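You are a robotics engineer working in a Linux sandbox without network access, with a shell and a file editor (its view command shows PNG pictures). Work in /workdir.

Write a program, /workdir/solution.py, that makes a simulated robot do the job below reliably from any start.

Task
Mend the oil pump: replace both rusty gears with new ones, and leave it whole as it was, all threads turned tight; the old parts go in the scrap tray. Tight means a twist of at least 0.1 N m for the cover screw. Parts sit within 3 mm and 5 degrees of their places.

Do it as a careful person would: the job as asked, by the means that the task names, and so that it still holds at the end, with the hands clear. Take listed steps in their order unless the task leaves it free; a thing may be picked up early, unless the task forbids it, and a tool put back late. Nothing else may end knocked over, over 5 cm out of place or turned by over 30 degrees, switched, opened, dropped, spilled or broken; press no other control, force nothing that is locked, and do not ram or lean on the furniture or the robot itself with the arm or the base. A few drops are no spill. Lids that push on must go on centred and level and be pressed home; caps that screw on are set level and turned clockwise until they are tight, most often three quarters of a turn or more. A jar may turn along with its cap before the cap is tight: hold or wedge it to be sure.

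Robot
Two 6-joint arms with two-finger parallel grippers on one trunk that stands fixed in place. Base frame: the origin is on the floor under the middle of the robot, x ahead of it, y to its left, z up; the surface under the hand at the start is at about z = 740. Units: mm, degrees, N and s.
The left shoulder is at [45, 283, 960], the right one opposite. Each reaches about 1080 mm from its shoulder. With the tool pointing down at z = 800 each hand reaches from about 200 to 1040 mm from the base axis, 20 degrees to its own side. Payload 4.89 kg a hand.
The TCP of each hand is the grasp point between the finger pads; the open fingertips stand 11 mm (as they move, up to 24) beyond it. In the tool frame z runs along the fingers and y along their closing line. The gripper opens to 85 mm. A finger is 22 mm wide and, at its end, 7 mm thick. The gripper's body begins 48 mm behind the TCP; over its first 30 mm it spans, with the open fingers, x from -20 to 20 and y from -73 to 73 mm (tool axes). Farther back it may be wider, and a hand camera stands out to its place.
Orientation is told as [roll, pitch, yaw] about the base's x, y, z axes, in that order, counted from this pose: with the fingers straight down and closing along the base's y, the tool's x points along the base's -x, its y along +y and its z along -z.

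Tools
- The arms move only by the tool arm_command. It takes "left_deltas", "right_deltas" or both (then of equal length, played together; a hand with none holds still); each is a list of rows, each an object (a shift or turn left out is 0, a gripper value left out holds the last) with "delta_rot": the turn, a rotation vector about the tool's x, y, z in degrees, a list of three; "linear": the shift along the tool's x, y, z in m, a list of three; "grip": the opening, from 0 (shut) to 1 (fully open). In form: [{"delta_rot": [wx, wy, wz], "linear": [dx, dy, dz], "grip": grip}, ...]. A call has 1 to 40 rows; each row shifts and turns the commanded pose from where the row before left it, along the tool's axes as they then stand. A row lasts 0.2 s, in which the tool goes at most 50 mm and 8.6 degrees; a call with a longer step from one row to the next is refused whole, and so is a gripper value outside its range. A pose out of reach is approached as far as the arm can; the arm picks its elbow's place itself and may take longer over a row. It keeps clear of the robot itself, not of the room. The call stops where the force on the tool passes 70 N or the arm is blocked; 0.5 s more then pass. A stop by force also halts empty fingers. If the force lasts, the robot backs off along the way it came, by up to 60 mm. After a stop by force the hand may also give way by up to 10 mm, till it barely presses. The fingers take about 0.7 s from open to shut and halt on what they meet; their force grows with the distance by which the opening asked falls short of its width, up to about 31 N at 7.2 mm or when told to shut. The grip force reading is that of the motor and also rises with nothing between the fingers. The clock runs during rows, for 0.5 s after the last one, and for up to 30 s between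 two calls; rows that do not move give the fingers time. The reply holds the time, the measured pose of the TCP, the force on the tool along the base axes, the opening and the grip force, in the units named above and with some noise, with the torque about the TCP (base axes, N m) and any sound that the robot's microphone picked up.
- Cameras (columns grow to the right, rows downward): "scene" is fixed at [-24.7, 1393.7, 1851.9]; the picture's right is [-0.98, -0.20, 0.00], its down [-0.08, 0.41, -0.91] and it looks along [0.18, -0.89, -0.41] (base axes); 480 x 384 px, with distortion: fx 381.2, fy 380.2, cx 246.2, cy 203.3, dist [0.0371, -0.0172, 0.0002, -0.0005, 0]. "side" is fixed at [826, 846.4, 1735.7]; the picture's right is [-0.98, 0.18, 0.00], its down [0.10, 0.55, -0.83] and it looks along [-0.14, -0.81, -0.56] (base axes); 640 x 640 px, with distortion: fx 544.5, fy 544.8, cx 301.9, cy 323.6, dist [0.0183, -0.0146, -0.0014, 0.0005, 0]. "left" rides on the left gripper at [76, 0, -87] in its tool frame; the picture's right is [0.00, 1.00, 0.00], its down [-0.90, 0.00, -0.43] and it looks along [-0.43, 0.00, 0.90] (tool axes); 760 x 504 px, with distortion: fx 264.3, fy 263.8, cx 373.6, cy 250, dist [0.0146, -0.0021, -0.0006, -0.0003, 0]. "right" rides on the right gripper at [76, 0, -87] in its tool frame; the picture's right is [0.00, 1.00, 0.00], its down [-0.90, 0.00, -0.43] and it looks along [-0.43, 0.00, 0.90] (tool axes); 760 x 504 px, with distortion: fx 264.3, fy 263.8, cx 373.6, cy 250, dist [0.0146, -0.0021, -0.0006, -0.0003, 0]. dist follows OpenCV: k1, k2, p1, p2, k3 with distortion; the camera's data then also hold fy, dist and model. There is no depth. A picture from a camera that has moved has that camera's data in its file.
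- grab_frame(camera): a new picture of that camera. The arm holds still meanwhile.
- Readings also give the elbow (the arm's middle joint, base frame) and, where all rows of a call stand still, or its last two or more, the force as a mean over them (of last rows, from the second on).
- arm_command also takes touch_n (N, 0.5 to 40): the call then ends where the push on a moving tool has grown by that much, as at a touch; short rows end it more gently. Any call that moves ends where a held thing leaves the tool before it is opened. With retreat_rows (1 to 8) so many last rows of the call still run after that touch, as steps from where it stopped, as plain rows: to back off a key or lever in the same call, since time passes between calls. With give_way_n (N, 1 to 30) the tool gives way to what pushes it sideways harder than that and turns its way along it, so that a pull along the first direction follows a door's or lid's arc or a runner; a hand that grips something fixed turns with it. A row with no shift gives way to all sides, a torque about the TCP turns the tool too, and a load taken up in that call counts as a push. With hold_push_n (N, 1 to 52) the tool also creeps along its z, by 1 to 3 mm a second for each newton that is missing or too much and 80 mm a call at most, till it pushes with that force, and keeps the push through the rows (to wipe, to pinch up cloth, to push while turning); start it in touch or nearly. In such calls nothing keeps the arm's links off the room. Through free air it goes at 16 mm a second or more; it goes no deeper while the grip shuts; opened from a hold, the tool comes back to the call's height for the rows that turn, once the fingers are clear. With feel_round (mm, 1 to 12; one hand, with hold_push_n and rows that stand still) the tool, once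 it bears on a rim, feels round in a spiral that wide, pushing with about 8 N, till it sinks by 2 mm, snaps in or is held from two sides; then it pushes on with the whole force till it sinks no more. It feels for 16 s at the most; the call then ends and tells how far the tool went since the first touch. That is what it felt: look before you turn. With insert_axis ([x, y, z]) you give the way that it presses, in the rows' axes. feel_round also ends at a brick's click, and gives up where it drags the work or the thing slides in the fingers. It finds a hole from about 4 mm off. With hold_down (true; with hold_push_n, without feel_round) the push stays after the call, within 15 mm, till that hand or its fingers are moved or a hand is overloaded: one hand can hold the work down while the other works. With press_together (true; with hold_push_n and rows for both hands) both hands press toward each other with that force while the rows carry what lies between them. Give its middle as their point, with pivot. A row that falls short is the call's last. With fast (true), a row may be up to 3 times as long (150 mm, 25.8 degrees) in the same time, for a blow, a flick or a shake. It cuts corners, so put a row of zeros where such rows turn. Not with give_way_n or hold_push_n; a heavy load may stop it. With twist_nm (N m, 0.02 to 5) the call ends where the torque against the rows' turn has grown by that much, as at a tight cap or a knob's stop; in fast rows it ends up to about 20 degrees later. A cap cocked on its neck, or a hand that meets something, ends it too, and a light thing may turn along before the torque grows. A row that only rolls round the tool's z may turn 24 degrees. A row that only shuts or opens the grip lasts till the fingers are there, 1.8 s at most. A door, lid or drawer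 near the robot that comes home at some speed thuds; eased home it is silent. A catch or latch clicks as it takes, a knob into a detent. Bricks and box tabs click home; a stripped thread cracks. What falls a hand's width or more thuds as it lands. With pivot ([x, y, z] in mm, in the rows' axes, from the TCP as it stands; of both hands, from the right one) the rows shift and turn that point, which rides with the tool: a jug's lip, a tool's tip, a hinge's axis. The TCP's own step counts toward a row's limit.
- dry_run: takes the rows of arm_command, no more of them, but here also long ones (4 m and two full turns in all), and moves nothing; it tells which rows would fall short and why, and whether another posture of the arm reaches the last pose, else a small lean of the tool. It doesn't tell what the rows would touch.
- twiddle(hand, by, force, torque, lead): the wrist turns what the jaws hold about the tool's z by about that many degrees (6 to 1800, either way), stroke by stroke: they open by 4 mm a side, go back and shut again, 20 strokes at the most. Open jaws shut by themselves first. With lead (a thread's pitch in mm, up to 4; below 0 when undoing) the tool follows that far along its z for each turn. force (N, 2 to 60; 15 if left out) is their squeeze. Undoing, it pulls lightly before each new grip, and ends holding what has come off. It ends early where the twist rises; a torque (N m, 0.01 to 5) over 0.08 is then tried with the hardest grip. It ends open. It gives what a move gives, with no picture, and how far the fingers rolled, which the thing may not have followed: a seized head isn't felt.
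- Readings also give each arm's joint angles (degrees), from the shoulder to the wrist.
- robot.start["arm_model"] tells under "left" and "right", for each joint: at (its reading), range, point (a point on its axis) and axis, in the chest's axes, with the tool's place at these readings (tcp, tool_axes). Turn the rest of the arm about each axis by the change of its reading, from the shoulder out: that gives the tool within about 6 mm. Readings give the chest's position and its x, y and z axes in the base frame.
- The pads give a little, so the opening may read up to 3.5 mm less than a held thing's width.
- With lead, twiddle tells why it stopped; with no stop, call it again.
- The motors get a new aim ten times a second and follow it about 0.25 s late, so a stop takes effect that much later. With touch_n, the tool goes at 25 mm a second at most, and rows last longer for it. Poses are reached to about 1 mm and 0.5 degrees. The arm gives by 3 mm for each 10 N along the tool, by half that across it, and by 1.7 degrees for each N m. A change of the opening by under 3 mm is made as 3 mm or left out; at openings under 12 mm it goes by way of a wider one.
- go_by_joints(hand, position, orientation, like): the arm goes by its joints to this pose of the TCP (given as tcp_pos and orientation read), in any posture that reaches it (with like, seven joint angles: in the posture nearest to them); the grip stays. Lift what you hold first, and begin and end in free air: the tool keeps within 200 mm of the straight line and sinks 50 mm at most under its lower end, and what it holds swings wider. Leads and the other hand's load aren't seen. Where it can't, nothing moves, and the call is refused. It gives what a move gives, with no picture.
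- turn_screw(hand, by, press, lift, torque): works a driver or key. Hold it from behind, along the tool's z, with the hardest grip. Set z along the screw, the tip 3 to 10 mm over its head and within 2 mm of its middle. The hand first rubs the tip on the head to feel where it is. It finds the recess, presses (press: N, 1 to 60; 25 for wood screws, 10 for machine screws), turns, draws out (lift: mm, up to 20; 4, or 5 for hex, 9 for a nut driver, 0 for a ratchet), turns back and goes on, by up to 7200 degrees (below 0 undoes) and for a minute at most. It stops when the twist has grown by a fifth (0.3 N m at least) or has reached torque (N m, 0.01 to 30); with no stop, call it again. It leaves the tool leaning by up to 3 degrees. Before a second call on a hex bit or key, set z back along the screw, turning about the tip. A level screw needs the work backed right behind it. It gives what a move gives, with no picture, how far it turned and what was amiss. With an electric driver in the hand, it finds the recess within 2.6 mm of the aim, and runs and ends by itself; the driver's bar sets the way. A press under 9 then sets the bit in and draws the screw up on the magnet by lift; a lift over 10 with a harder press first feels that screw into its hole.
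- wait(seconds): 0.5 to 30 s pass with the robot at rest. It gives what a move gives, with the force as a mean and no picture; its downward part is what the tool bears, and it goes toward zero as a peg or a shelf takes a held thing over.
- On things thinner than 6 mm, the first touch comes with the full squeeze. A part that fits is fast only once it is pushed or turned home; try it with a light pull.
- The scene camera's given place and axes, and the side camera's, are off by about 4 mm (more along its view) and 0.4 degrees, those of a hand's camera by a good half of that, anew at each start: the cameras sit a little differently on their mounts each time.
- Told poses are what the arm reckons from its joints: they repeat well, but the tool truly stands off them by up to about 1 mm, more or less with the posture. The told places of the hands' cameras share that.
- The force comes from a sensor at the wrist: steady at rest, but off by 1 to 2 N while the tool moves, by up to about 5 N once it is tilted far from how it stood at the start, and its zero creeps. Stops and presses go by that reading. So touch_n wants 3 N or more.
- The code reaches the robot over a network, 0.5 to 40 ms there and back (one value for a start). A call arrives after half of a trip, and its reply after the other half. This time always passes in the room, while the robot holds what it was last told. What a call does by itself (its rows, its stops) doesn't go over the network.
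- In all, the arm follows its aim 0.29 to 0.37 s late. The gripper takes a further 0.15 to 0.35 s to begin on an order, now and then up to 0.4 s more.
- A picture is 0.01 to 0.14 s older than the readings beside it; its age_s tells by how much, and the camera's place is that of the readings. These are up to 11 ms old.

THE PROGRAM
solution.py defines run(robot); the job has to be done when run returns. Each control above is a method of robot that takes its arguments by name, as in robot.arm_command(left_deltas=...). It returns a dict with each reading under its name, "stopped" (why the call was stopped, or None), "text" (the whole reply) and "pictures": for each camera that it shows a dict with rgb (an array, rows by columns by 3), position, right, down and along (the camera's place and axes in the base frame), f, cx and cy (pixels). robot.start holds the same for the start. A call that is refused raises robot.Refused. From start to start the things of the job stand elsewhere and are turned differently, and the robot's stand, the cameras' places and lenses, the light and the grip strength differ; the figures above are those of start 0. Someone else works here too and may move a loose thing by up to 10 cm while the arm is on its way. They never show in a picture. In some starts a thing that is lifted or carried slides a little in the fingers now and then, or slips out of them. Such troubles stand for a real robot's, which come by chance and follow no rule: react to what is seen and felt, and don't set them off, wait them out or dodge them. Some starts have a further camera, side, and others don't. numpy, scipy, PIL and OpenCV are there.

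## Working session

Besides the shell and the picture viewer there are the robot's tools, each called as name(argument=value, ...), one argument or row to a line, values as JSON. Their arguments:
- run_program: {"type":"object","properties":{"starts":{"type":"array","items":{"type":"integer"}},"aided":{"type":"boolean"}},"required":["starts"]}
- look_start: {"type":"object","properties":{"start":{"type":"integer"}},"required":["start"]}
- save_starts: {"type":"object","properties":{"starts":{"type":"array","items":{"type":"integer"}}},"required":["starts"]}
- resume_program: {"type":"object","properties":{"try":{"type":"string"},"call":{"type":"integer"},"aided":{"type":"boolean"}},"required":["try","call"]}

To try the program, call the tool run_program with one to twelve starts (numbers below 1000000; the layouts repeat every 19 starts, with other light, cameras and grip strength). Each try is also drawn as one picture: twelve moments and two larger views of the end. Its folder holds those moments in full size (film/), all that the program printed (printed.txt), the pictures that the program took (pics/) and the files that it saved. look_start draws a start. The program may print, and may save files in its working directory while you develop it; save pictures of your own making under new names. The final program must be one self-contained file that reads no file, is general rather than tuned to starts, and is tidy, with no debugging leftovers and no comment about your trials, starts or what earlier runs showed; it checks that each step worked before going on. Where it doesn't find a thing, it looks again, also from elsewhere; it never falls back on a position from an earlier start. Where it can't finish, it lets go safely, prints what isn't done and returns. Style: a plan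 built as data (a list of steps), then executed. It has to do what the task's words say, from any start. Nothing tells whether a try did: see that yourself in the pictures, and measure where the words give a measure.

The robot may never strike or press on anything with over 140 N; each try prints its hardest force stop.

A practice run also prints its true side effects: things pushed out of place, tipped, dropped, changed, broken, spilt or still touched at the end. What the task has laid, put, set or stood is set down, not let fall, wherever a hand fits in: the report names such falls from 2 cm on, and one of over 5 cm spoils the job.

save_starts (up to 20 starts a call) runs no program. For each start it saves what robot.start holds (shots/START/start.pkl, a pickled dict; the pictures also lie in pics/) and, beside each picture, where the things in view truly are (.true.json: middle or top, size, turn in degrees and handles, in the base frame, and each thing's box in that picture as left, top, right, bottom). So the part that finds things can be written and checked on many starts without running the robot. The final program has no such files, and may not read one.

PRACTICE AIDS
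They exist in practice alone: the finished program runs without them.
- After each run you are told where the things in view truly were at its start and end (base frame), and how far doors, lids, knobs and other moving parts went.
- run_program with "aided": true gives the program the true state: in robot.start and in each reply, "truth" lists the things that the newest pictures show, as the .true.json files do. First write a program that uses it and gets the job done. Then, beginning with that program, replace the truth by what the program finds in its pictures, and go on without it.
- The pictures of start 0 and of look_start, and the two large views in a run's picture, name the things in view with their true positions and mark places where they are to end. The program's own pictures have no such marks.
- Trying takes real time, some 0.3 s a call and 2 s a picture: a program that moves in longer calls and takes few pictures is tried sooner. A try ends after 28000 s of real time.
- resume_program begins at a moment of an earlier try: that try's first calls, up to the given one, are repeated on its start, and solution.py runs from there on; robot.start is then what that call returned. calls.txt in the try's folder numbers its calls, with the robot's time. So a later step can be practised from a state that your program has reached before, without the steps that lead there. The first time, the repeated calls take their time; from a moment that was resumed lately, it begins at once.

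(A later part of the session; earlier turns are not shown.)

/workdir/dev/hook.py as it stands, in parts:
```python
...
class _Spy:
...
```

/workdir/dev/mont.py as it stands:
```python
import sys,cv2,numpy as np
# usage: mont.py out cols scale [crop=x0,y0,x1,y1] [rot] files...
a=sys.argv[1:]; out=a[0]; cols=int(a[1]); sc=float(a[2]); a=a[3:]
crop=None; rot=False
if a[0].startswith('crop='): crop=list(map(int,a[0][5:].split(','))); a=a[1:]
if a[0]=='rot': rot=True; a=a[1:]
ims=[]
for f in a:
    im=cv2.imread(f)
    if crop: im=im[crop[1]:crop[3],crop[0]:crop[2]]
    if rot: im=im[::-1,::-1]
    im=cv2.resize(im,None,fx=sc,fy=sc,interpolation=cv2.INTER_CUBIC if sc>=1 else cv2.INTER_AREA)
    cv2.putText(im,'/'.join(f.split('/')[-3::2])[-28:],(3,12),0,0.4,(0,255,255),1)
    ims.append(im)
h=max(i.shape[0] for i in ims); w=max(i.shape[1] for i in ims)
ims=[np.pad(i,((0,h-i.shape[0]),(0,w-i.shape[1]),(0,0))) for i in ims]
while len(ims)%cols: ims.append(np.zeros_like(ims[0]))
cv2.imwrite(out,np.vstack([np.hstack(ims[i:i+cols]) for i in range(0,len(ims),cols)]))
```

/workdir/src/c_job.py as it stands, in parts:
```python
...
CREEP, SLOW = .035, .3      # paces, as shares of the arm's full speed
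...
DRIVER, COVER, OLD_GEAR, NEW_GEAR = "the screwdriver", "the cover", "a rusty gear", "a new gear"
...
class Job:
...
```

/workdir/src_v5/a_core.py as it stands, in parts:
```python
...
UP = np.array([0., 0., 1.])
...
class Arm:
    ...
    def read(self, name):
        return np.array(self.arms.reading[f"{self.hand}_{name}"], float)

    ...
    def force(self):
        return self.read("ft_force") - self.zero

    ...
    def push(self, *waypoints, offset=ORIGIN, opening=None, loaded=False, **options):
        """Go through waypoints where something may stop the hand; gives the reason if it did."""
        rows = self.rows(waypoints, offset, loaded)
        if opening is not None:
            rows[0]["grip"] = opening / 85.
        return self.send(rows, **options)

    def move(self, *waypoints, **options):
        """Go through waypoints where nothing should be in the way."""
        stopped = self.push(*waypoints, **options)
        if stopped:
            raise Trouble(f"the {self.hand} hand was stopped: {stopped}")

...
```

View /tmp/m.png

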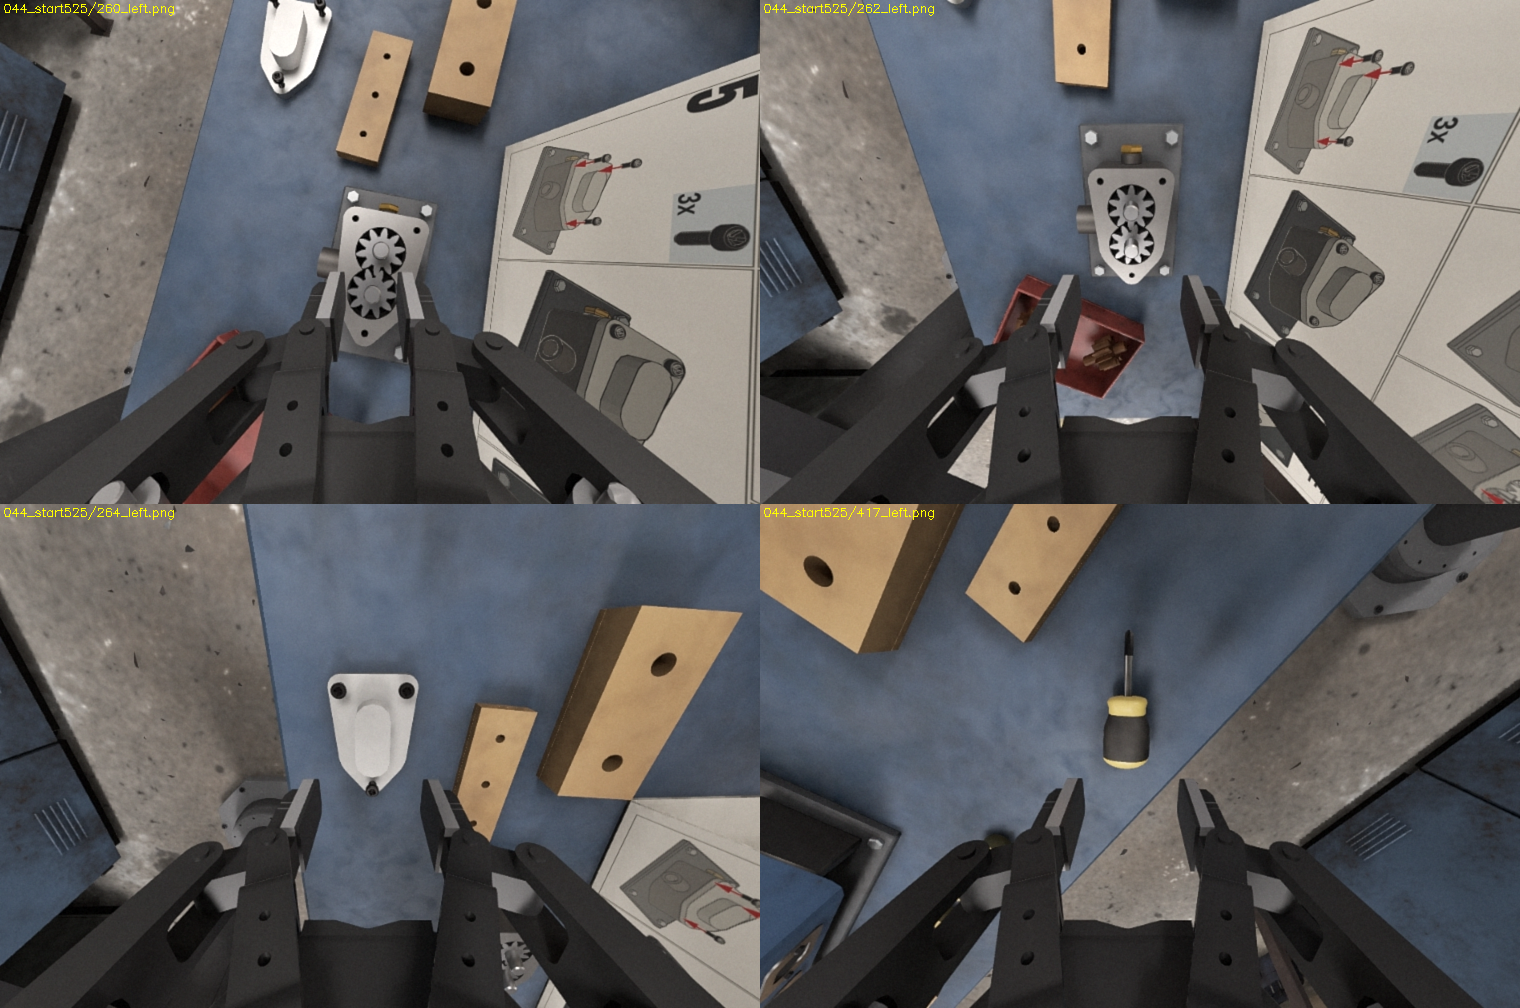

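run_program(
  starts=[532,533,534,535,536,537,538,608,610,612,613,614],
)

```text
start 532: the program ran to its end; ended at 1112 s after 433 calls; force stops 0; side effects: none; picture: runs/045_start532/film.png
truly, at the start (base frame, mm): new gear middle [673.0, 69.0, 768.0], turned 162.0 degrees; new gear middle [1073.0, 183.0, 768.0], turned 25.0 degrees; pump cover middle [796.0, 33.0, 810.0], turned -135.0 degrees; cover screw middle [808.0, 77.0, 800.0], turned -135.0 degrees; cover screw middle [841.0, 45.0, 800.0], turned -135.0 degrees; cover screw middle [768.0, 4.0, 800.0], turned -135.0 degrees; scrap tray top [618.0, -88.0, 744.0], turned -163.0 degrees; screw block middle [739.0, 163.0, 747.0], turned -142.0 degrees; scrap tray middle [618.0, -88.0, 755.0], turned -163.0 degrees; stubby screwdriver middle [869.0, 266.0, 756.0], turned -140.0 degrees; leaflet middle [943.0, -101.0, 873.0], turned -137.0 degrees; gear block middle [950.0, 130.0, 755.0], turned -144.0 degrees
truly, at the end (base frame, mm): new gear middle [788.0, 24.0, 784.0], turned -45.0 degrees; new gear middle [810.0, 46.0, 784.0], turned 45.0 degrees; pump cover middle [796.0, 32.0, 810.0], turned -135.0 degrees; cover screw middle [808.0, 77.0, 800.0], turned 96.0 degrees; cover screw middle [841.0, 45.0, 800.0], turned 103.0 degrees; cover screw middle [768.0, 4.0, 800.0], turned 90.0 degrees; rusty gear middle [610.0, -53.0, 761.0], turned 113.0 degrees; rusty gear middle [632.0, -116.0, 761.0], turned -73.0 degrees; scrap tray top [618.0, -88.0, 744.0], turned -163.0 degrees; stubby screwdriver middle [870.0, 263.0, 756.0], turned -141.0 degrees; gear block middle [950.0, 130.0, 755.0], turned -144.0 degrees; precombustion cup middle [1011.0, 404.0, 749.0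], turned -75.0 degrees; scrap tray middle [618.0, -88.0, 755.0], turned -163.0 degrees; screw block middle [739.0, 163.0, 747.0], turned -142.0 degrees; precombustion cup middle [1065.0, 443.0, 749.0], turned -155.0 degrees; leaflet middle [943.0, -101.0, 873.0], turned -137.0 degrees
The pump is mended.

start 533: the program ran to its end; ended at 974 s after 376 calls; force stops 0; side effects: none; picture: runs/045_start533/film.png
truly, at the start (base frame, mm): new gear middle [708.0, 43.0, 768.0], turned -159.0 degrees; new gear middle [978.0, 203.0, 768.0], turned 134.0 degrees; pump cover middle [761.0, -3.0, 810.0], turned -135.0 degrees; cover screw middle [773.0, 42.0, 800.0], turned -135.0 degrees; cover screw middle [805.0, 9.0, 800.0], turned -135.0 degrees; cover screw middle [733.0, -31.0, 800.0], turned -135.0 degrees; scrap tray top [631.0, -123.0, 744.0], turned -139.0 degrees; stubby screwdriver middle [837.0, 207.0, 756.0], turned -137.0 degrees; scrap tray middle [631.0, -123.0, 755.0], turned -139.0 degrees; screw block middle [870.0, 156.0, 747.0], turned -135.0 degrees; precombustion cup middle [975.0, 369.0, 749.0], turned -75.0 degrees; gear block middle [923.0, 106.0, 755.0], turned -139.0 degrees
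truly, at the end (base frame, mm): new gear middle [774.0, 11.0, 784.0], turned -135.0 degrees; new gear middle [753.0, -11.0, 784.0], turned 135.0 degrees; pump cover middle [761.0, -3.0, 810.0], turned -135.0 degrees; cover screw middle [773.0, 42.0, 800.0], turned 89.0 degrees; cover screw middle [805.0, 9.0, 800.0], turned 76.0 degrees; cover screw middle [733.0, -31.0, 800.0], turned 95.0 degrees; rusty gear middle [610.0, -92.0, 761.0], turned 136.0 degrees; rusty gear middle [659.0, -142.0, 761.0], turned -49.0 degrees; scrap tray top [631.0, -123.0, 744.0], turned -139.0 degrees; stubby screwdriver middle [840.0, 205.0, 756.0], turned -139.0 degrees; screw block middle [870.0, 156.0, 747.0], turned -135.0 degrees; gear block middle [923.0, 106.0, 755.0], turned -139.0 degrees; scrap tray middle [631.0, -123.0, 755.0], turned -139.0 degrees; leaflet middle [868.0, -171.0, 873.0], turned -136.0 degrees; precombustion cup middle [975.0, 369.0, 749.0], turned -75.0 degrees; precombustion cup middle [1030.0, 408.0, 749.0], turned -155.0 degrees
The pump is mended.

start 534: the program ran to its end; ended at 1040 s after 395 calls; force stops 0; side effects: none; picture: runs/045_start534/film.png
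truly, at the start (base frame, mm): new gear middle [1023.0, 128.0, 768.0], turned 175.0 degrees; new gear middle [653.0, -22.0, 768.0], turned -53.0 degrees; pump cover middle [761.0, -74.0, 810.0], turned -135.0 degrees; cover screw middle [773.0, -29.0, 800.0], turned -135.0 degrees; cover screw middle [805.0, -62.0, 800.0], turned -135.0 degrees; cover screw middle [733.0, -102.0, 800.0], turned -135.0 degrees; scrap tray top [629.0, -159.0, 744.0], turned -152.0 degrees; stubby screwdriver middle [746.0, 65.0, 756.0], turned -114.0 degrees; screw block middle [875.0, 124.0, 747.0], turned -145.0 degrees; scrap tray middle [629.0, -159.0, 755.0], turned -152.0 degrees; gear block middle [935.0, 50.0, 755.0], turned -134.0 degrees; precombustion cup middle [975.0, 298.0, 749.0], turned -75.0 degrees
truly, at the end (base frame, mm): new gear middle [753.0, -82.0, 784.0], turned -153.0 degrees; new gear middle [775.0, -60.0, 784.0], turned -28.0 degrees; pump cover middle [761.0, -73.0, 810.0], turned -135.0 degrees; cover screw middle [773.0, -29.0, 800.0], turned 94.0 degrees; cover screw middle [805.0, -62.0, 800.0], turned 116.0 degrees; cover screw middle [733.0, -102.0, 800.0], turned -89.0 degrees; rusty gear middle [622.0, -128.0, 762.0], turned -156.0 degrees; rusty gear middle [652.0, -182.0, 761.0], turned -62.0 degrees; scrap tray top [629.0, -159.0, 744.0], turned -152.0 degrees; stubby screwdriver middle [748.0, 63.0, 756.0], turned -117.0 degrees; screw block middle [875.0, 124.0, 747.0], turned -145.0 degrees; gear block middle [935.0, 50.0, 755.0], turned -134.0 degrees; scrap tray middle [629.0, -159.0, 755.0], turned -152.0 degrees; leaflet middle [890.0, -225.0, 873.0], turned -134.0 degrees; precombustion cup middle [975.0, 298.0, 749.0], turned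 -75.0 degrees; precombustion cup middle [1030.0, 337.0, 749.0], turned -155.0 degrees
The pump is mended.

start 535: the program ran to its end; ended at 1048 s after 380 calls; force stops 0; side effects: none; picture: runs/045_start535/film.png
truly, at the start (base frame, mm): new gear middle [698.0, 86.0, 768.0], turned 46.0 degrees; new gear middle [889.0, 210.0, 768.0], turned 177.0 degrees; pump cover middle [725.0, -38.0, 810.0], turned -135.0 degrees; cover screw middle [738.0, 7.0, 800.0], turned -135.0 degrees; cover screw middle [770.0, -26.0, 800.0], turned -135.0 degrees; cover screw middle [697.0, -66.0, 800.0], turned -135.0 degrees; scrap tray top [538.0, -112.0, 744.0], turned -155.0 degrees; leaflet middle [848.0, -194.0, 873.0], turned -135.0 degrees; stubby screwdriver middle [730.0, 178.0, 756.0], turned -136.0 degrees; scrap tray middle [538.0, -112.0, 755.0], turned -155.0 degrees
truly, at the end (base frame, mm): new gear middle [739.0, -25.0, 784.0], turned 80.0 degrees; new gear middle [717.0, -46.0, 784.0], turned -152.0 degrees; pump cover middle [725.0, -39.0, 810.0], turned -135.0 degrees; cover screw middle [738.0, 7.0, 800.0], turned 93.0 degrees; cover screw middle [770.0, -26.0, 800.0], turned -96.0 degrees; cover screw middle [697.0, -66.0, 800.0], turned 158.0 degrees; rusty gear middle [525.0, -82.0, 763.0], turned -155.0 degrees; rusty gear middle [557.0, -141.0, 761.0], turned -67.0 degrees; scrap tray top [538.0, -112.0, 744.0], turned -155.0 degrees; stubby screwdriver middle [732.0, 177.0, 756.0], turned -137.0 degrees; screw block middle [844.0, 155.0, 747.0], turned -132.0 degrees; gear block middle [883.0, 81.0, 755.0], turned -134.0 degrees; leaflet middle [848.0, -194.0, 873.0], turned -135.0 degrees; scrap tray middle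 [538.0, -112.0, 755.0], turned -155.0 degrees; precombustion cup middle [940.0, 333.0, 749.0], turned -75.0 degrees; precombustion cup middle [995.0, 373.0, 749.0], turned -155.0 degrees
The pump is mended.

start 536: the program ran to its end; ended at 1035 s after 383 calls; force stops 0; side effects: none; picture: runs/045_start536/film.png
truly, at the start (base frame, mm): new gear middle [801.0, 155.0, 768.0], turned -60.0 degrees; new gear middle [720.0, 136.0, 768.0], turned -55.0 degrees; pump cover middle [796.0, 33.0, 810.0], turned -135.0 degrees; cover screw middle [808.0, 77.0, 800.0], turned -135.0 degrees; cover screw middle [768.0, 4.0, 800.0], turned -135.0 degrees; scrap tray top [607.0, -36.0, 744.0], turned -144.0 degrees; scrap tray middle [607.0, -36.0, 755.0], turned -144.0 degrees; leaflet middle [956.0, -101.0, 873.0], turned -132.0 degrees; stubby screwdriver middle [866.0, 284.0, 756.0], turned -135.0 degrees
truly, at the end (base frame, mm): new gear middle [810.0, 46.0, 784.0], turned -28.0 degrees; new gear middle [788.0, 24.0, 784.0], turned -45.0 degrees; pump cover middle [796.0, 32.0, 810.0], turned -135.0 degrees; cover screw middle [808.0, 77.0, 800.0], turned 94.0 degrees; cover screw middle [841.0, 45.0, 800.0], turned 79.0 degrees; cover screw middle [768.0, 4.0, 800.0], turned 5.0 degrees; rusty gear middle [597.0, -14.0, 761.0], turned -57.0 degrees; rusty gear middle [631.0, -58.0, 761.0], turned -57.0 degrees; scrap tray top [607.0, -36.0, 744.0], turned -144.0 degrees; stubby screwdriver middle [869.0, 282.0, 756.0], turned -135.0 degrees; screw block middle [899.0, 223.0, 747.0], turned -139.0 degrees; precombustion cup middle [1011.0, 404.0, 749.0], turned -75.0 degrees; gear block middle [979.0, 147.0, 755.0], turned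 -141.0 degrees; precombustion cup middle [1065.0, 443.0, 749.0], turned -155.0 degrees; scrap tray middle [607.0, -36.0, 755.0], turned -144.0 degrees; leaflet middle [956.0, -101.0, 873.0], turned -132.0 degrees
The pump is mended.

start 537: the program ran to its end; ended at 1016 s after 373 calls; force stops 0; side effects: none; picture: runs/045_start537/film.png
truly, at the start (base frame, mm): new gear middle [619.0, 39.0, 768.0], turned 138.0 degrees; new gear middle [710.0, 71.0, 768.0], turned 21.0 degrees; pump cover middle [725.0, -38.0, 810.0], turned -135.0 degrees; cover screw middle [738.0, 7.0, 800.0], turned -135.0 degrees; cover screw middle [770.0, -26.0, 800.0], turned -135.0 degrees; cover screw middle [697.0, -66.0, 800.0], turned -135.0 degrees; scrap tray top [524.0, -117.0, 744.0], turned -136.0 degrees; leaflet middle [845.0, -193.0, 873.0], turned -137.0 degrees; scrap tray middle [524.0, -117.0, 755.0], turned -136.0 degrees; stubby screwdriver middle [790.0, 175.0, 756.0], turned -129.0 degrees; rod heater timer middle [800.0, -764.0, 1050.0], turned to 0.0 degrees (shut 0.0, open 90.0)
truly, at the end (base frame, mm): new gear middle [718.0, -46.0, 784.0], turned 172.0 degrees; new gear middle [739.0, -25.0, 784.0], turned 45.0 degrees; pump cover middle [726.0, -38.0, 810.0], turned -134.0 degrees; cover screw middle [738.0, 7.0, 800.0], turned 89.0 degrees; cover screw middle [770.0, -26.0, 800.0], turned 73.0 degrees; cover screw middle [697.0, -66.0, 800.0], turned 89.0 degrees; rusty gear middle [506.0, -93.0, 762.0], turned -139.0 degrees; rusty gear middle [549.0, -135.0, 761.0], turned -45.0 degrees; scrap tray top [524.0, -117.0, 744.0], turned -136.0 degrees; stubby screwdriver middle [792.0, 173.0, 756.0], turned -130.0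 degrees; screw block middle [844.0, 131.0, 747.0], turned -138.0 degrees; gear block middle [890.0, 77.0, 755.0], turned -137.0 degrees; precombustion cup middle [940.0, 333.0, 749.0], turned -75.0 degrees; leaflet middle [845.0, -193.0, 873.0], turned -137.0 degrees; scrap tray middle [524.0, -117.0, 755.0], turned -136.0 degrees; precombustion cup middle [995.0, 373.0, 749.0], turned -155.0 degrees
truly, parts that move: rod heater timer turns from 0 (shut) to 90 (open) degrees: 0 at the start, 0 to 0 on the way, 0 at the end
The pump is mended.

start 538: the program ran to its end; ended at 1022 s after 380 calls; force stops 0; side effects: none; picture: runs/045_start538/film.png
truly, at the start (base frame, mm): new gear middle [1036.0, 99.0, 768.0], turned -174.0 degrees; new gear middle [712.0, 86.0, 768.0], turned -16.0 degrees; pump cover middle [725.0, -38.0, 810.0], turned -135.0 degrees; cover screw middle [738.0, 6.0, 800.0], turned -135.0 degrees; cover screw middle [770.0, -26.0, 800.0], turned -135.0 degrees; cover screw middle [697.0, -66.0, 800.0], turned -135.0 degrees; scrap tray top [552.0, -133.0, 744.0], turned -127.0 degrees; scrap tray middle [552.0, -133.0, 755.0], turned -127.0 degrees; leaflet middle [908.0, -142.0, 873.0], turned -136.0 degrees; wrist pin middle [471.0, -585.0, 789.0], turned -110.0 degrees; stubby screwdriver middle [802.0, 181.0, 756.0], turned -133.0 degrees; rod heater timer middle [800.0, -764.0, 1050.0], turned to 0.0 degrees (shut 0.0, open 90.0)
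truly, at the end (base frame, mm): new gear middle [717.0, -46.0, 784.0], turned -153.0 degrees; new gear middle [739.0, -24.0, 784.0], turned 10.0 degrees; pump cover middle [725.0, -38.0, 810.0], turned -136.0 degrees; cover screw middle [738.0, 6.0, 800.0], turned 86.0 degrees; cover screw middle [770.0, -26.0, 800.0], turned 92.0 degrees; cover screw middle [697.0, -66.0, 800.0], turned 68.0 degrees; rusty gear middle [534.0, -114.0, 761.0], turned -39.0 degrees; rusty gear middle [586.0, -143.0, 761.0], turned -38.0 degrees; scrap tray top [552.0, -133.0, 744.0], turned -127.0 degrees; stubby screwdriver middle [804.0, 178.0, 756.0], turned -135.0 degrees; screw block middle [832.0, 124.0, 747.0], turned -138.0 degrees; gear block middle [869.0, 44.0, 755.0], turned -148.0 degrees; precombustion cup middle [940.0, 333.0, 749.0], turned -75.0 degrees; scrap tray middle [552.0, -133.0, 755.0], turned -127.0 degrees; precombustion cup middle [995.0, 372.0, 749.0], turned -155.0 degrees; wrist pin middle [471.0, -585.0, 789.0], turned -110.0 degrees
truly, parts that move: rod heater timer turns from 0 (shut) to 90 (open) degrees: 0 at the start, 0 to 0 on the way, 0 at the end
The pump is mended.

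start 608: the program ran to its end; ended at 1089 s after 407 calls; force stops 0; side effects: none; picture: runs/045_start608/film.png
truly, at the start (base frame, mm): new gear middle [673.0, 69.0, 768.0], turned 162.0 degrees; new gear middle [1073.0, 182.0, 768.0], turned 25.0 degrees; pump cover middle [796.0, 33.0, 810.0], turned -135.0 degrees; cover screw middle [808.0, 77.0, 800.0], turned -135.0 degrees; cover screw middle [841.0, 45.0, 800.0], turned -135.0 degrees; scrap tray top [618.0, -89.0, 744.0], turned -163.0 degrees; scrap tray middle [618.0, -89.0, 755.0], turned -163.0 degrees; screw block middle [739.0, 163.0, 747.0], turned -142.0 degrees; stubby screwdriver middle [869.0, 265.0, 756.0], turned -140.0 degrees
truly, at the end (base frame, mm): new gear middle [810.0, 46.0, 784.0], turned -171.0 degrees; new gear middle [788.0, 24.0, 784.0], turned 32.0 degrees; pump cover middle [797.0, 32.0, 810.0], turned -135.0 degrees; cover screw middle [808.0, 77.0, 800.0], turned 81.0 degrees; cover screw middle [841.0, 45.0, 800.0], turned 95.0 degrees; cover screw middle [768.0, 4.0, 800.0], turned 75.0 degrees; rusty gear middle [617.0, -59.0, 761.0], turned -77.0 degrees; rusty gear middle [636.0, -116.0, 761.0], turned -73.0 degrees; scrap tray top [618.0, -89.0, 744.0], turned -163.0 degrees; stubby screwdriver middle [871.0, 264.0, 756.0], turned -143.0 degrees; gear block middle [950.0, 130.0, 755.0], turned -144.0 degrees; precombustion cup middle [1011.0, 404.0, 749.0], turned -75.0 degrees; scrap tray middle [618.0, -89.0, 755.0], turned -163.0 degrees; screw block middle [739.0, 163.0, 747.0], turned -142.0 degrees; precombustion cup middle [1065.0, 443.0, 749.0], turned -155.0 degrees; leaflet middle [943.0, -101.0, 873.0], turned -137.0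 degrees
tighten screw 2: the screwdriver has shifted in the hand
tighten screw 2: the screwdriver has shifted in the hand
The pump is mended.

start 610: the program ran to its end; ended at 1051 s after 391 calls; force stops 0; side effects: none; picture: runs/045_start610/film.png
truly, at the start (base frame, mm): new gear middle [1023.0, 128.0, 768.0], turned 175.0 degrees; new gear middle [653.0, -22.0, 768.0], turned -53.0 degrees; pump cover middle [761.0, -73.0, 810.0], turned -135.0 degrees; cover screw middle [773.0, -29.0, 800.0], turned -135.0 degrees; cover screw middle [805.0, -61.0, 800.0], turned -135.0 degrees; cover screw middle [733.0, -102.0, 800.0], turned -135.0 degrees; scrap tray top [629.0, -159.0, 744.0], turned -152.0 degrees; scrap tray middle [629.0, -159.0, 755.0], turned -152.0 degrees; leaflet middle [890.0, -225.0, 873.0], turned -134.0 degrees; stubby screwdriver middle [746.0, 65.0, 756.0], turned -114.0 degrees; screw block middle [875.0, 124.0, 747.0], turned -145.0 degrees; precombustion cup middle [975.0, 298.0, 749.0], turned -75.0 degrees; gear block middle [935.0, 50.0, 755.0], turned -134.0 degrees
truly, at the end (base frame, mm): new gear middle [753.0, -82.0, 784.0], turned -153.0 degrees; new gear middle [774.0, -60.0, 784.0], turned -26.0 degrees; pump cover middle [761.0, -74.0, 810.0], turned -134.0 degrees; cover screw middle [773.0, -29.0, 800.0], turned -5.0 degrees; cover screw middle [805.0, -61.0, 800.0], turned 83.0 degrees; cover screw middle [733.0, -102.0, 800.0], turned 82.0 degrees; rusty gear middle [620.0, -133.0, 761.0], turned -69.0 degrees; rusty gear middle [645.0, -185.0, 761.0], turned -61.0 degrees; scrap tray top [629.0, -159.0, 744.0], turned -152.0 degrees; stubby screwdriver middle [749.0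, 64.0, 756.0], turned -115.0 degrees; screw block middle [875.0, 124.0, 747.0], turned -145.0 degrees; gear block middle [935.0, 50.0, 755.0], turned -134.0 degrees; scrap tray middle [629.0, -159.0, 755.0], turned -152.0 degrees; leaflet middle [890.0, -225.0, 873.0], turned -134.0 degrees; precombustion cup middle [975.0, 298.0, 749.0], turned -75.0 degrees; precombustion cup middle [1030.0, 337.0, 749.0], turned -155.0 degrees
The pump is mended.

start 612: the program ran to its end; ended at 1009 s after 368 calls; force stops 0; side effects: none; picture: runs/045_start612/film.png
truly, at the start (base frame, mm): new gear middle [801.0, 155.0, 768.0], turned -60.0 degrees; new gear middle [720.0, 136.0, 768.0], turned -55.0 degrees; pump cover middle [796.0, 33.0, 810.0], turned -135.0 degrees; cover screw middle [808.0, 77.0, 800.0], turned -135.0 degrees; cover screw middle [768.0, 4.0, 800.0], turned -135.0 degrees; scrap tray top [607.0, -36.0, 744.0], turned -144.0 degrees; scrap tray middle [607.0, -36.0, 755.0], turned -144.0 degrees; stubby screwdriver middle [866.0, 284.0, 756.0], turned -135.0 degrees; screw block middle [899.0, 223.0, 747.0], turned -139.0 degrees; leaflet middle [956.0, -101.0, 873.0], turned -132.0 degrees
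truly, at the end (base frame, mm): new gear middle [810.0, 46.0, 784.0], turned -27.0 degrees; new gear middle [788.0, 25.0, 784.0], turned -45.0 degrees; pump cover middle [796.0, 32.0, 810.0], turned -135.0 degrees; cover screw middle [808.0, 77.0, 800.0], turned 90.0 degrees; cover screw middle [841.0, 45.0, 800.0], turned 102.0 degrees; cover screw middle [768.0, 4.0, 800.0], turned 75.0 degrees; rusty gear middle [592.0, -8.0, 762.0], turned -144.0 degrees; rusty gear middle [630.0, -57.0, 761.0], turned -50.0 degrees; scrap tray top [607.0, -36.0, 744.0], turned -144.0 degrees; stubby screwdriver middle [868.0, 282.0, 756.0], turned -136.0 degrees; screw block middle [899.0, 223.0, 747.0], turned -139.0 degrees; precombustion cup middle [1011.0, 404.0, 749.0], turned -75.0 degrees; gear block middle [979.0, 147.0, 755.0], turned -141.0 degrees; precombustion cup middle [1065.0, 443.0, 749.0], turned -155.0 degrees; scrap tray middle [607.0, -36.0, 755.0], turned -144.0 degrees; leaflet middle [956.0, -101.0, 873.0], turned -132.0 degrees
The pump is mended.

start 613: the program ran to its end; ended at 1100 s after 413 calls; force stops 0; side effects: none; picture: runs/045_start613/film.png
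truly, at the start (base frame, mm): new gear middle [619.0, 39.0, 768.0], turned 138.0 degrees; new gear middle [710.0, 71.0, 768.0], turned 21.0 degrees; pump cover middle [725.0, -38.0, 810.0], turned -135.0 degrees; cover screw middle [738.0, 7.0, 800.0], turned -135.0 degrees; cover screw middle [770.0, -26.0, 800.0], turned -135.0 degrees; cover screw middle [697.0, -66.0, 800.0], turned -135.0 degrees; scrap tray top [524.0, -117.0, 744.0], turned -136.0 degrees; leaflet middle [845.0, -193.0, 873.0], turned -137.0 degrees; stubby screwdriver middle [790.0, 175.0, 756.0], turned -129.0 degrees; scrap tray middle [524.0, -117.0, 755.0], turned -136.0 degrees; screw block middle [844.0, 131.0, 747.0], turned -138.0 degrees; gear block middle [890.0, 77.0, 755.0], turned -137.0 degrees
truly, at the end (base frame, mm): new gear middle [739.0, -24.0, 784.0], turned 44.0 degrees; pump cover middle [725.0, -38.0, 810.0], turned -135.0 degrees; cover screw middle [738.0, 7.0, 800.0], turned 75.0 degrees; cover screw middle [770.0, -26.0, 800.0], turned 74.0 degrees; cover screw middle [697.0, -66.0, 800.0], turned 88.0 degrees; rusty gear middle [502.0, -86.0, 761.0], turned 138.0 degrees; rusty gear middle [550.0, -137.0, 761.0], turned -39.0 degrees; scrap tray top [524.0, -117.0, 744.0], turned -136.0 degrees; stubby screwdriver middle [793.0, 172.0, 756.0], turned -130.0 degrees; screw block middle [844.0, 131.0, 747.0], turned -138.0 degrees; gear block middle [890.0, 77.0, 755.0], turned -137.0 degrees; precombustion cup middle [940.0, 333.0, 749.0], turned -75.0 degrees; leaflet middle [845.0, -193.0, 873.0], turned -137.0 degrees; scrap tray middle [524.0, -117.0, 755.0], turned -136.0 degrees; precombustion cup middle [995.0, 373.0, 749.0], turned -155.0 degrees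; precombustion cup middle [1030.0, 425.0, 749.0], turned -100.0 degrees
put the cover on: the cover did not go on
The pump is mended.

start 614: the program ran to its end; ended at 1261 s after 486 calls; force stops 0; side effects: none; picture: runs/045_start614/film.png
truly, at the start (base frame, mm): new gear middle [1036.0, 99.0, 768.0], turned -174.0 degrees; new gear middle [712.0, 86.0, 768.0], turned -16.0 degrees; pump cover middle [725.0, -38.0, 810.0], turned -135.0 degrees; cover screw middle [738.0, 7.0, 800.0], turned -135.0 degrees; cover screw middle [770.0, -26.0, 800.0], turned -135.0 degrees; cover screw middle [697.0, -66.0, 800.0], turned -135.0 degrees; scrap tray top [552.0, -132.0, 744.0], turned -127.0 degrees; scrap tray middle [552.0, -132.0, 755.0], turned -127.0 degrees; leaflet middle [908.0, -142.0, 873.0], turned -136.0 degrees; stubby screwdriver middle [802.0, 181.0, 756.0], turned -133.0 degrees
truly, at the end (base frame, mm): new gear middle [718.0, -46.0, 784.0], turned -153.0 degrees; new gear middle [739.0, -24.0, 784.0], turned 9.0 degrees; pump cover middle [726.0, -38.0, 810.0], turned -135.0 degrees; cover screw middle [738.0, 7.0, 800.0], turned -79.0 degrees; cover screw middle [770.0, -26.0, 800.0], turned -7.0 degrees; cover screw middle [697.0, -66.0, 800.0], turned 78.0 degrees; rusty gear middle [533.0, -110.0, 761.0], turned -39.0 degrees; rusty gear middle [584.0, -147.0, 761.0], turned -42.0 degrees; scrap tray top [552.0, -133.0, 744.0], turned -127.0 degrees; stubby screwdriver middle [799.0, 180.0, 756.0], turned -136.0 degrees; screw block middle [832.0, 125.0, 747.0], turned -138.0 degrees; gear block middle [869.0, 44.0, 755.0], turned -148.0 degrees; precombustion cup middle [940.0, 333.0, 749.0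], turned -75.0 degrees; scrap tray middle [552.0, -133.0, 755.0], turned -127.0 degrees; precombustion cup middle [995.0, 373.0, 749.0], turned -155.0 degrees; leaflet middle [908.0, -142.0, 873.0], turned -136.0 degrees
put the cover on: the cover slipped out of the left hand
put the cover on: the cover is stuck
put the cover on: the cover is stuck
tighten screw 3: the screwdriver has shifted in the hand
put the screwdriver back: the screwdriver slipped out of the left hand
The pump is mended.
```

```bash
cd /workdir; for s in 613 614; do echo $s; paste -d' ' <(grep grab runs/045_start$s/calls.txt | awk '{print $1"@"$2}') <(ls runs/045_start$s/pics/*_left.png | xargs -n1 basename | grep -v '^000') | tail -n +28 | tr '\n' ';'; echo; done
```

```text
613
184@528.9 224_left.png;199@560.9 240_left.png;201@563.9 243_left.png;203@565.8 245_left.png;205@569.4 247_left.png;216@592.0 258_left.png;218@594.0 261_left.png;220@597.7 263_left.png;227@611.1 270_left.png;251@657.7 295_left.png;253@661.4 298_left.png;260@674.6 305_left.png;274@718.1 320_left.png;277@725.4 323_left.png;295@754.8 342_left.png;310@793.2 358_left.png;323@824.2 372_left.png;337@861.0 387_left.png;356@926.4 407_left.png;378@1000.5 430_left.png;412@1097.6 466_left.png;
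614
195@556.8 237_left.png;206@579.2 249_left.png;208@582.2 251_left.png;210@584.0 253_left.png;212@586.4 255_left.png;214@589.9 257_left.png;216@593.4 259_left.png;227@617.2 271_left.png;229@619.3 273_left.png;231@622.3 275_left.png;238@634.6 282_left.png;258@694.8 304_left.png;260@698.1 306_left.png;262@700.5 308_left.png;264@703.8 310_left.png;266@706.6 312_left.png;275@721.8 322_left.png;277@725.2 324_left.png;279@727.6 326_left.png;281@731.0 328_left.png;283@733.8 330_left.png;292@748.3 339_left.png;294@752.0 341_left.png;296@754.4 344_left.png;298@757.7 346_left.png;300@760.5 348_left.png;312@780.6 360_left.png;319@792.9 367_left.png;325@806.2 374_left.png;328@813.4 377_left.png;339@831.7 388_left.png;354@869.4 404_left.png;369@907.1 420_left.png;383@946.8 435_left.png;406@1025.9 459_left.png;428@1104.2 483_left.png;448@1181.8 504_left.png;471@1225.9 528_left.png;473@1229.8 530_left.png;475@1234.6 532_left.png;485@1258.8 542_left.png;
```

```bash
cd /workdir && P=runs/045_start614/pics && python3 dev/mont.py /tmp/m.png 4 0.55 $P/282_left.png $P/304_left.png $P/306_left.png $P/308_left.png $P/310_left.png $P/312_left.png $P/322_left.png $P/330_left.png $P/339_left.png $P/348_left.png $P/360_left.png $P/367_left.png $P/374_left.png $P/528_left.png $P/532_left.png $P/542_left.png;  P=runs/045_start613/pics && python3 dev/mont.py /tmp/m2.png 3 0.65 $P/258_left.png $P/261_left.png $P/270_left.png $P/295_left.png $P/305_left.png $P/320_left.png; sed -n 238,312p runs/045_start614/calls.txt | awk '{printf "%s@%s%s ",$1,$2,($4=="grab_frame"?"P":"")}'
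```

```text
238@634.6P 239@635.9 240@643.0 241@644.4 242@650.0 243@651.4 244@656.8 245@658.2 246@663.9 247@665.3 248@671.0 249@672.4 250@678.0 251@679.4 252@685.6 253@687.0 254@690.9 255@692.3 256@693.5 257@694.8 258@694.8P 259@698.1 260@698.1P 261@700.4 262@700.5P 263@703.8 264@703.8P 265@706.6 266@706.6P 267@709.0 268@711.6 269@713.4 270@715.4 271@716.8 272@718.3 273@720.7 274@721.7 275@721.8P 276@725.2 277@725.2P 278@727.6 279@727.6P 280@730.9 281@731.0P 282@733.7 283@733.8P 284@736.1 285@738.7 286@740.2 287@742.1 288@743.4 289@744.8 290@747.2 291@748.3 292@748.3P 293@752.0 294@752.0P 295@754.3 296@754.4P 297@757.7 298@757.7P 299@760.5 300@760.5P 301@762.9 302@765.5 303@766.9 304@768.9 305@770.3 306@772.4 307@774.6 308@776.3 309@777.5 310@779.0 311@780.6 312@780.6P 
```

View /tmp/m.png

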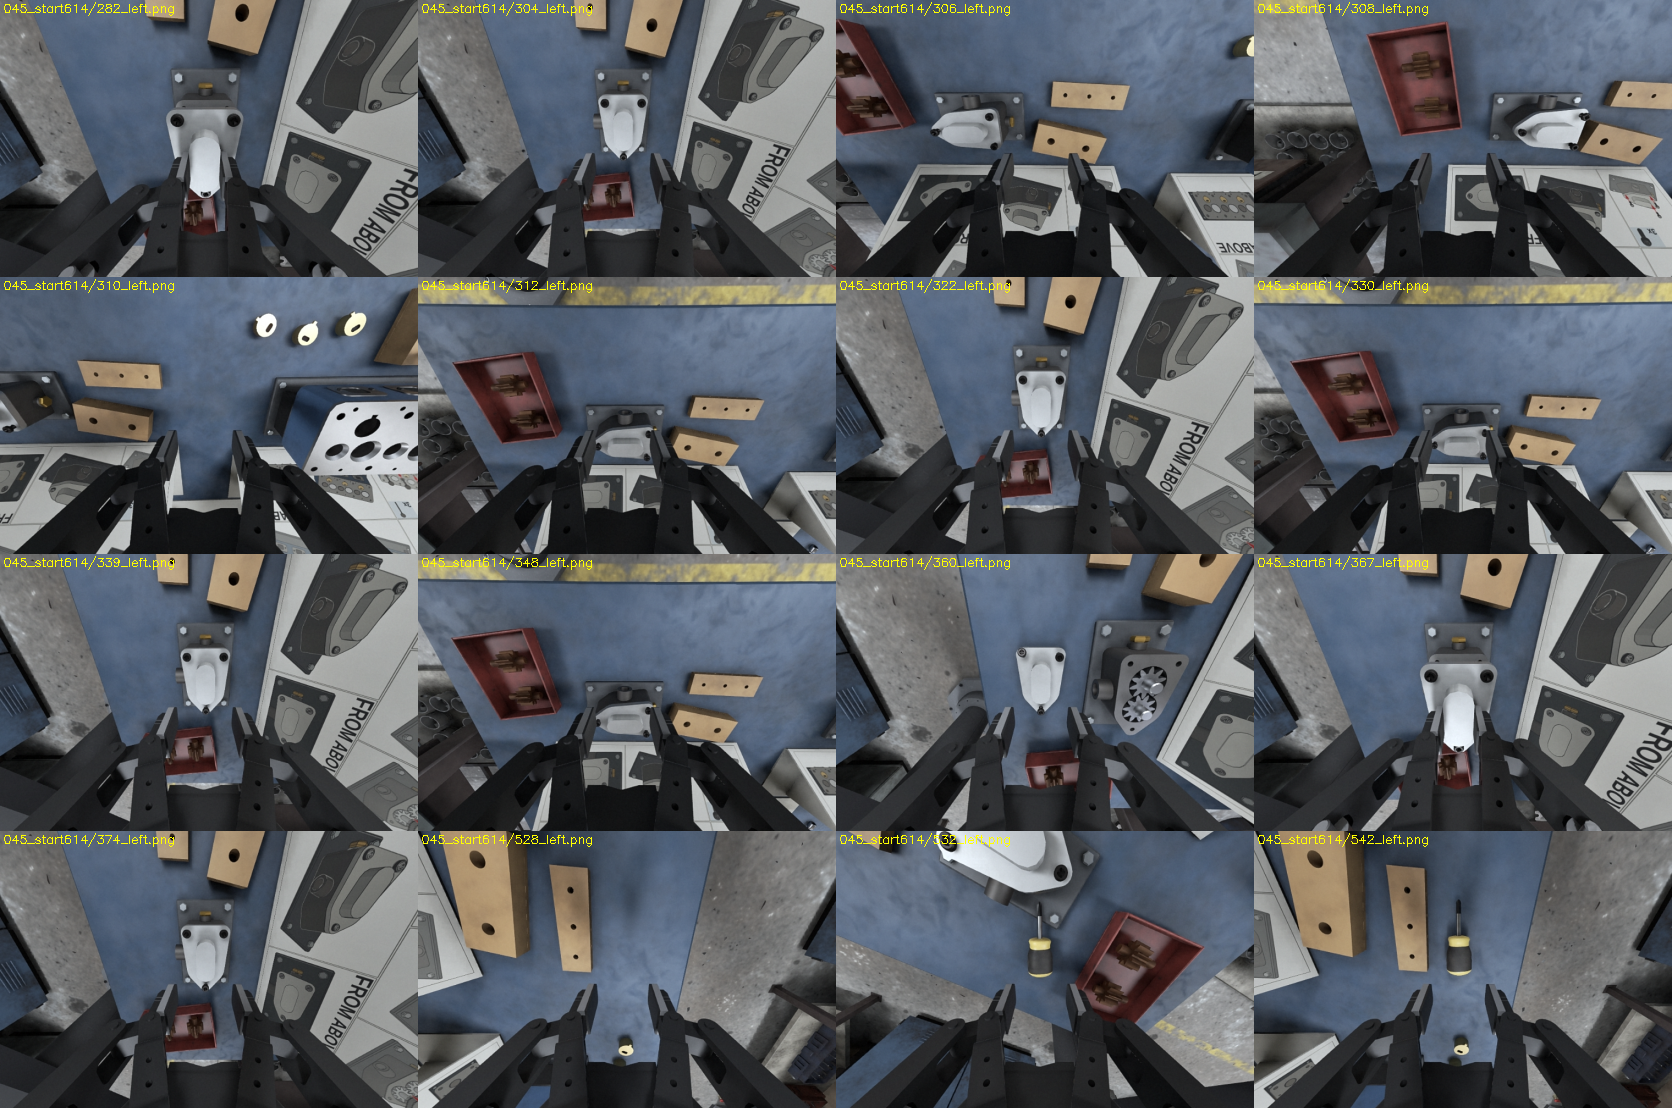

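View /tmp/m2.png

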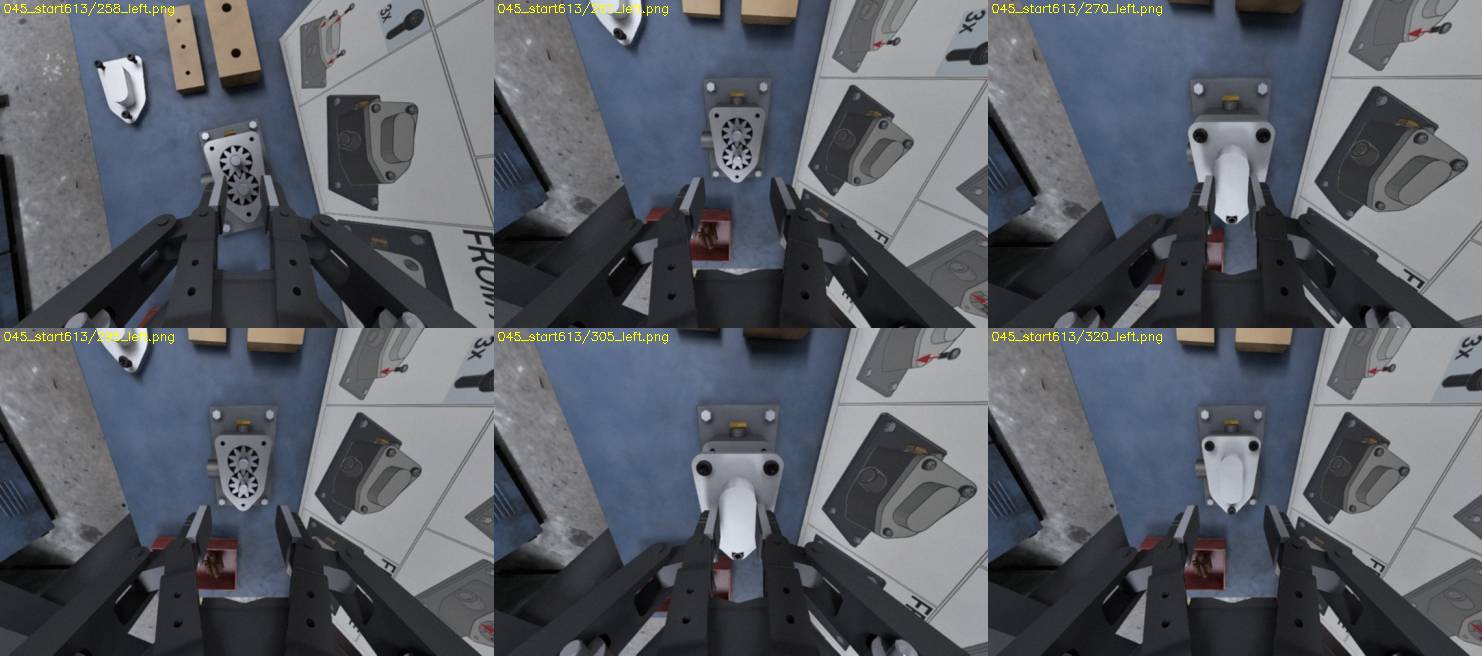

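```bash
cd /workdir && cat > dev/x_stuck.py <<'EOF'

def run(robot):
    global _spy
    _spy = robot = _Spy(robot)
    job = Job(robot); L = job.left
    L.taken, L.least = COVER, 21.
    def show(tag):
        r = job.arms.reading
        print(tag, L.place, np.round(L.read('orientation'), 1), 'F', L.force, 'T', L.read('ft_torque'), 'w', L.width, (r.get('stopped') or '')[:30])
        print('     ', [(t['name'][:7], np.round(t['centre'], 1).tolist(), t['yaw'], t['tilt']) for t in r.get('truth', []) if 'cover' in t['name'] or 'new gear' in t['name']])
    L.move(None); show('start')
    p, a = L.place, L.axes
    for k in range(2, 26, 2):
        s = L.push((p + k * UP, a, 1.5 * CREEP), None, touch_n=20.); show(k)
        if s or L.force[2] < -25: break
EOF
python3 dev/build.py exp dev/x_stuck.py | grep -v -e "in top" -e unused
```

```text
(no output)
```

resume_program(
  try="045_start614",
  call=269,
  aided=true,
)

```text
start 614: the program ran to its end; ended at 729 s after 13 calls; force stops 0; side effects: pump cover is still touched; pump driver is still touched; picture: runs/046_start614/film.png
truly, at the start (base frame, mm): new gear middle [1036.0, 99.0, 768.0], turned -174.0 degrees; new gear middle [712.0, 86.0, 768.0], turned -16.0 degrees; pump cover middle [725.0, -38.0, 810.0], turned -135.0 degrees; cover screw middle [738.0, 7.0, 800.0], turned -135.0 degrees; cover screw middle [770.0, -26.0, 800.0], turned -135.0 degrees; cover screw middle [697.0, -66.0, 800.0], turned -135.0 degrees; scrap tray top [552.0, -132.0, 744.0], turned -127.0 degrees; scrap tray middle [552.0, -132.0, 755.0], turned -127.0 degrees; leaflet middle [908.0, -142.0, 873.0], turned -136.0 degrees; stubby screwdriver middle [802.0, 181.0, 756.0], turned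 -133.0 degrees
truly, at the end (base frame, mm): new gear middle [717.0, -46.0, 784.0], turned -152.0 degrees; new gear middle [739.0, -24.0, 784.0], turned 10.0 degrees; pump cover middle [725.0, -38.0, 834.0], turned -135.0 degrees; cover screw middle [738.0, 7.0, 826.0], turned -57.0 degrees; cover screw middle [770.0, -26.0, 826.0], turned 31.0 degrees; cover screw middle [698.0, -66.0, 822.0], turned 132.0 degrees; rusty gear middle [533.0, -109.0, 761.0], turned -39.0 degrees; rusty gear middle [584.0, -147.0, 761.0], turned -42.0 degrees; scrap tray top [552.0, -132.0, 744.0], turned -127.0 degrees; stubby screwdriver middle [636.0, -326.0, 986.0], turned 153.0 degrees; gear block middle [869.0, 44.0, 755.0], turned -148.0 degrees; leaflet middle [908.0, -142.0, 873.0], turned -136.0 degrees; screw block middle [832.0, 125.0, 747.0], turned -138.0 degrees; scrap tray middle [552.0, -132.0, 755.0], turned -127.0 degrees; precombustion cup middle [940.0, 333.0, 749.0], turned -75.0 degrees
0, 784.0], -152.0, 1), ('new gea', [739.0, -24.0, 784.0], 10.0, 0), ('pump co', [725.0, -37.0, 822.0], -135.0, 3), ('cover s', [738.0, 7.0, 814.0], -57.0, 3), ('cover s', [770.0, -25.0, 814.0], 30.0, 3), ('cover s', [697.0, -65.0, 810.0], 131.0, 3)]
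14 [726.9 -36.  845.5] [  -0.1    0.3 -134.8] F [-0.2  0.3 -1.8] T [-0.06 -0.01 -0.01] w 24.8 
      [('new gea', [717.0, -46.0, 784.0], -152.0, 0), ('new gea', [739.0, -24.0, 784.0], 10.0, 0), ('pump co', [725.0, -37.0, 824.0], -135.0, 3), ('cover s', [738.0, 7.0, 816.0], -57.0, 3), ('cover s', [770.0, -25.0, 816.0], 31.0, 3), ('cover s', [698.0, -66.0, 812.0], 132.0, 3)]
16 [726.9 -36.8 847.2] [  -0.3    0.7 -135.3] F [-0.3  0.4 -1.6] T [-0.04 -0.04 -0.02] w 24.8 
      [('new gea', [717.0, -46.0, 784.0], -152.0, 0), ('new gea', [739.0, -24.0, 784.0], 10.0, 0), ('pump co', [725.0, -38.0, 826.0], -135.0, 3), ('cover s', [738.0, 6.0, 818.0], -57.0, 3), ('cover s', [770.0, -26.0, 818.0], 30.0, 3), ('cover s', [697.0, -66.0, 814.0], 131.0, 3)]
18 [727.2 -35.4 849.1] [  -0.5    0.  -135.3] F [ 0.1  0.2 -1.8] T [-0.02  0.04  0.  ] w 24.8 
      [('new gea', [717.0, -46.0, 784.0], -152.0, 0), ('new gea', [739.0, -24.0, 784.0], 10.0, 0), ('pump co', [725.0, -37.0, 828.0], -135.0, 2), ('cover s', [738.0, 7.0, 820.0], -57.0, 2), ('cover s', [771.0, -25.0, 820.0], 30.0, 2), ('cover s', [697.0, -65.0, 816.0], 131.0, 2)]
20 [727.  -36.6 851.3] [  -0.1    0.3 -135.3] F [-0.1  0.4 -1.7] T [-0.07  0.02  0.01] w 24.8 
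      [('new gea', [717.0, -46.0, 784.0], -152.0, 0), ('new gea', [739.0, -24.0, 784.0], 10.0, 0), ('pump co', [725.0, -38.0, 830.0], -135.0, 3), ('cover s', [738.0, 6.0, 822.0], -57.0, 3), ('cover s', [770.0, -26.0, 822.0], 30.0, 3), ('cover s', [697.0, -66.0, 818.0], 131.0, 3)]
22 [727.1 -35.5 853.2] [  -0.1    0.3 -135.3] F [-0.1  0.  -1.8] T [0.01 0.   0.  ] w 24.8 
      [('new gea', [717.0, -46.0, 784.0], -152.0, 0), ('new gea', [739.0, -24.0, 784.0], 10.0, 0), ('pump co', [725.0, -37.0, 832.0], -135.0, 3), ('cover s', [738.0, 7.0, 824.0], -57.0, 3), ('cover s', [771.0, -25.0, 824.0], 30.0, 3), ('cover s', [698.0, -65.0, 820.0], 131.0, 3)]
24 [727.1 -36.5 855.8] [  -0.1    0.2 -134.8] F [ 0.   0.  -1.5] T [0.02 0.01 0.01] w 24.8 
      [('new gea', [717.0, -46.0, 784.0], -152.0, 0), ('new gea', [739.0, -24.0, 784.0], 10.0, 0), ('pump co', [725.0, -38.0, 834.0], -135.0, 3), ('cover s', [738.0, 7.0, 826.0], -57.0, 3), ('cover s', [770.0, -26.0, 826.0], 31.0, 3), ('cover s', [698.0, -66.0, 822.0], 132.0, 3)]
```

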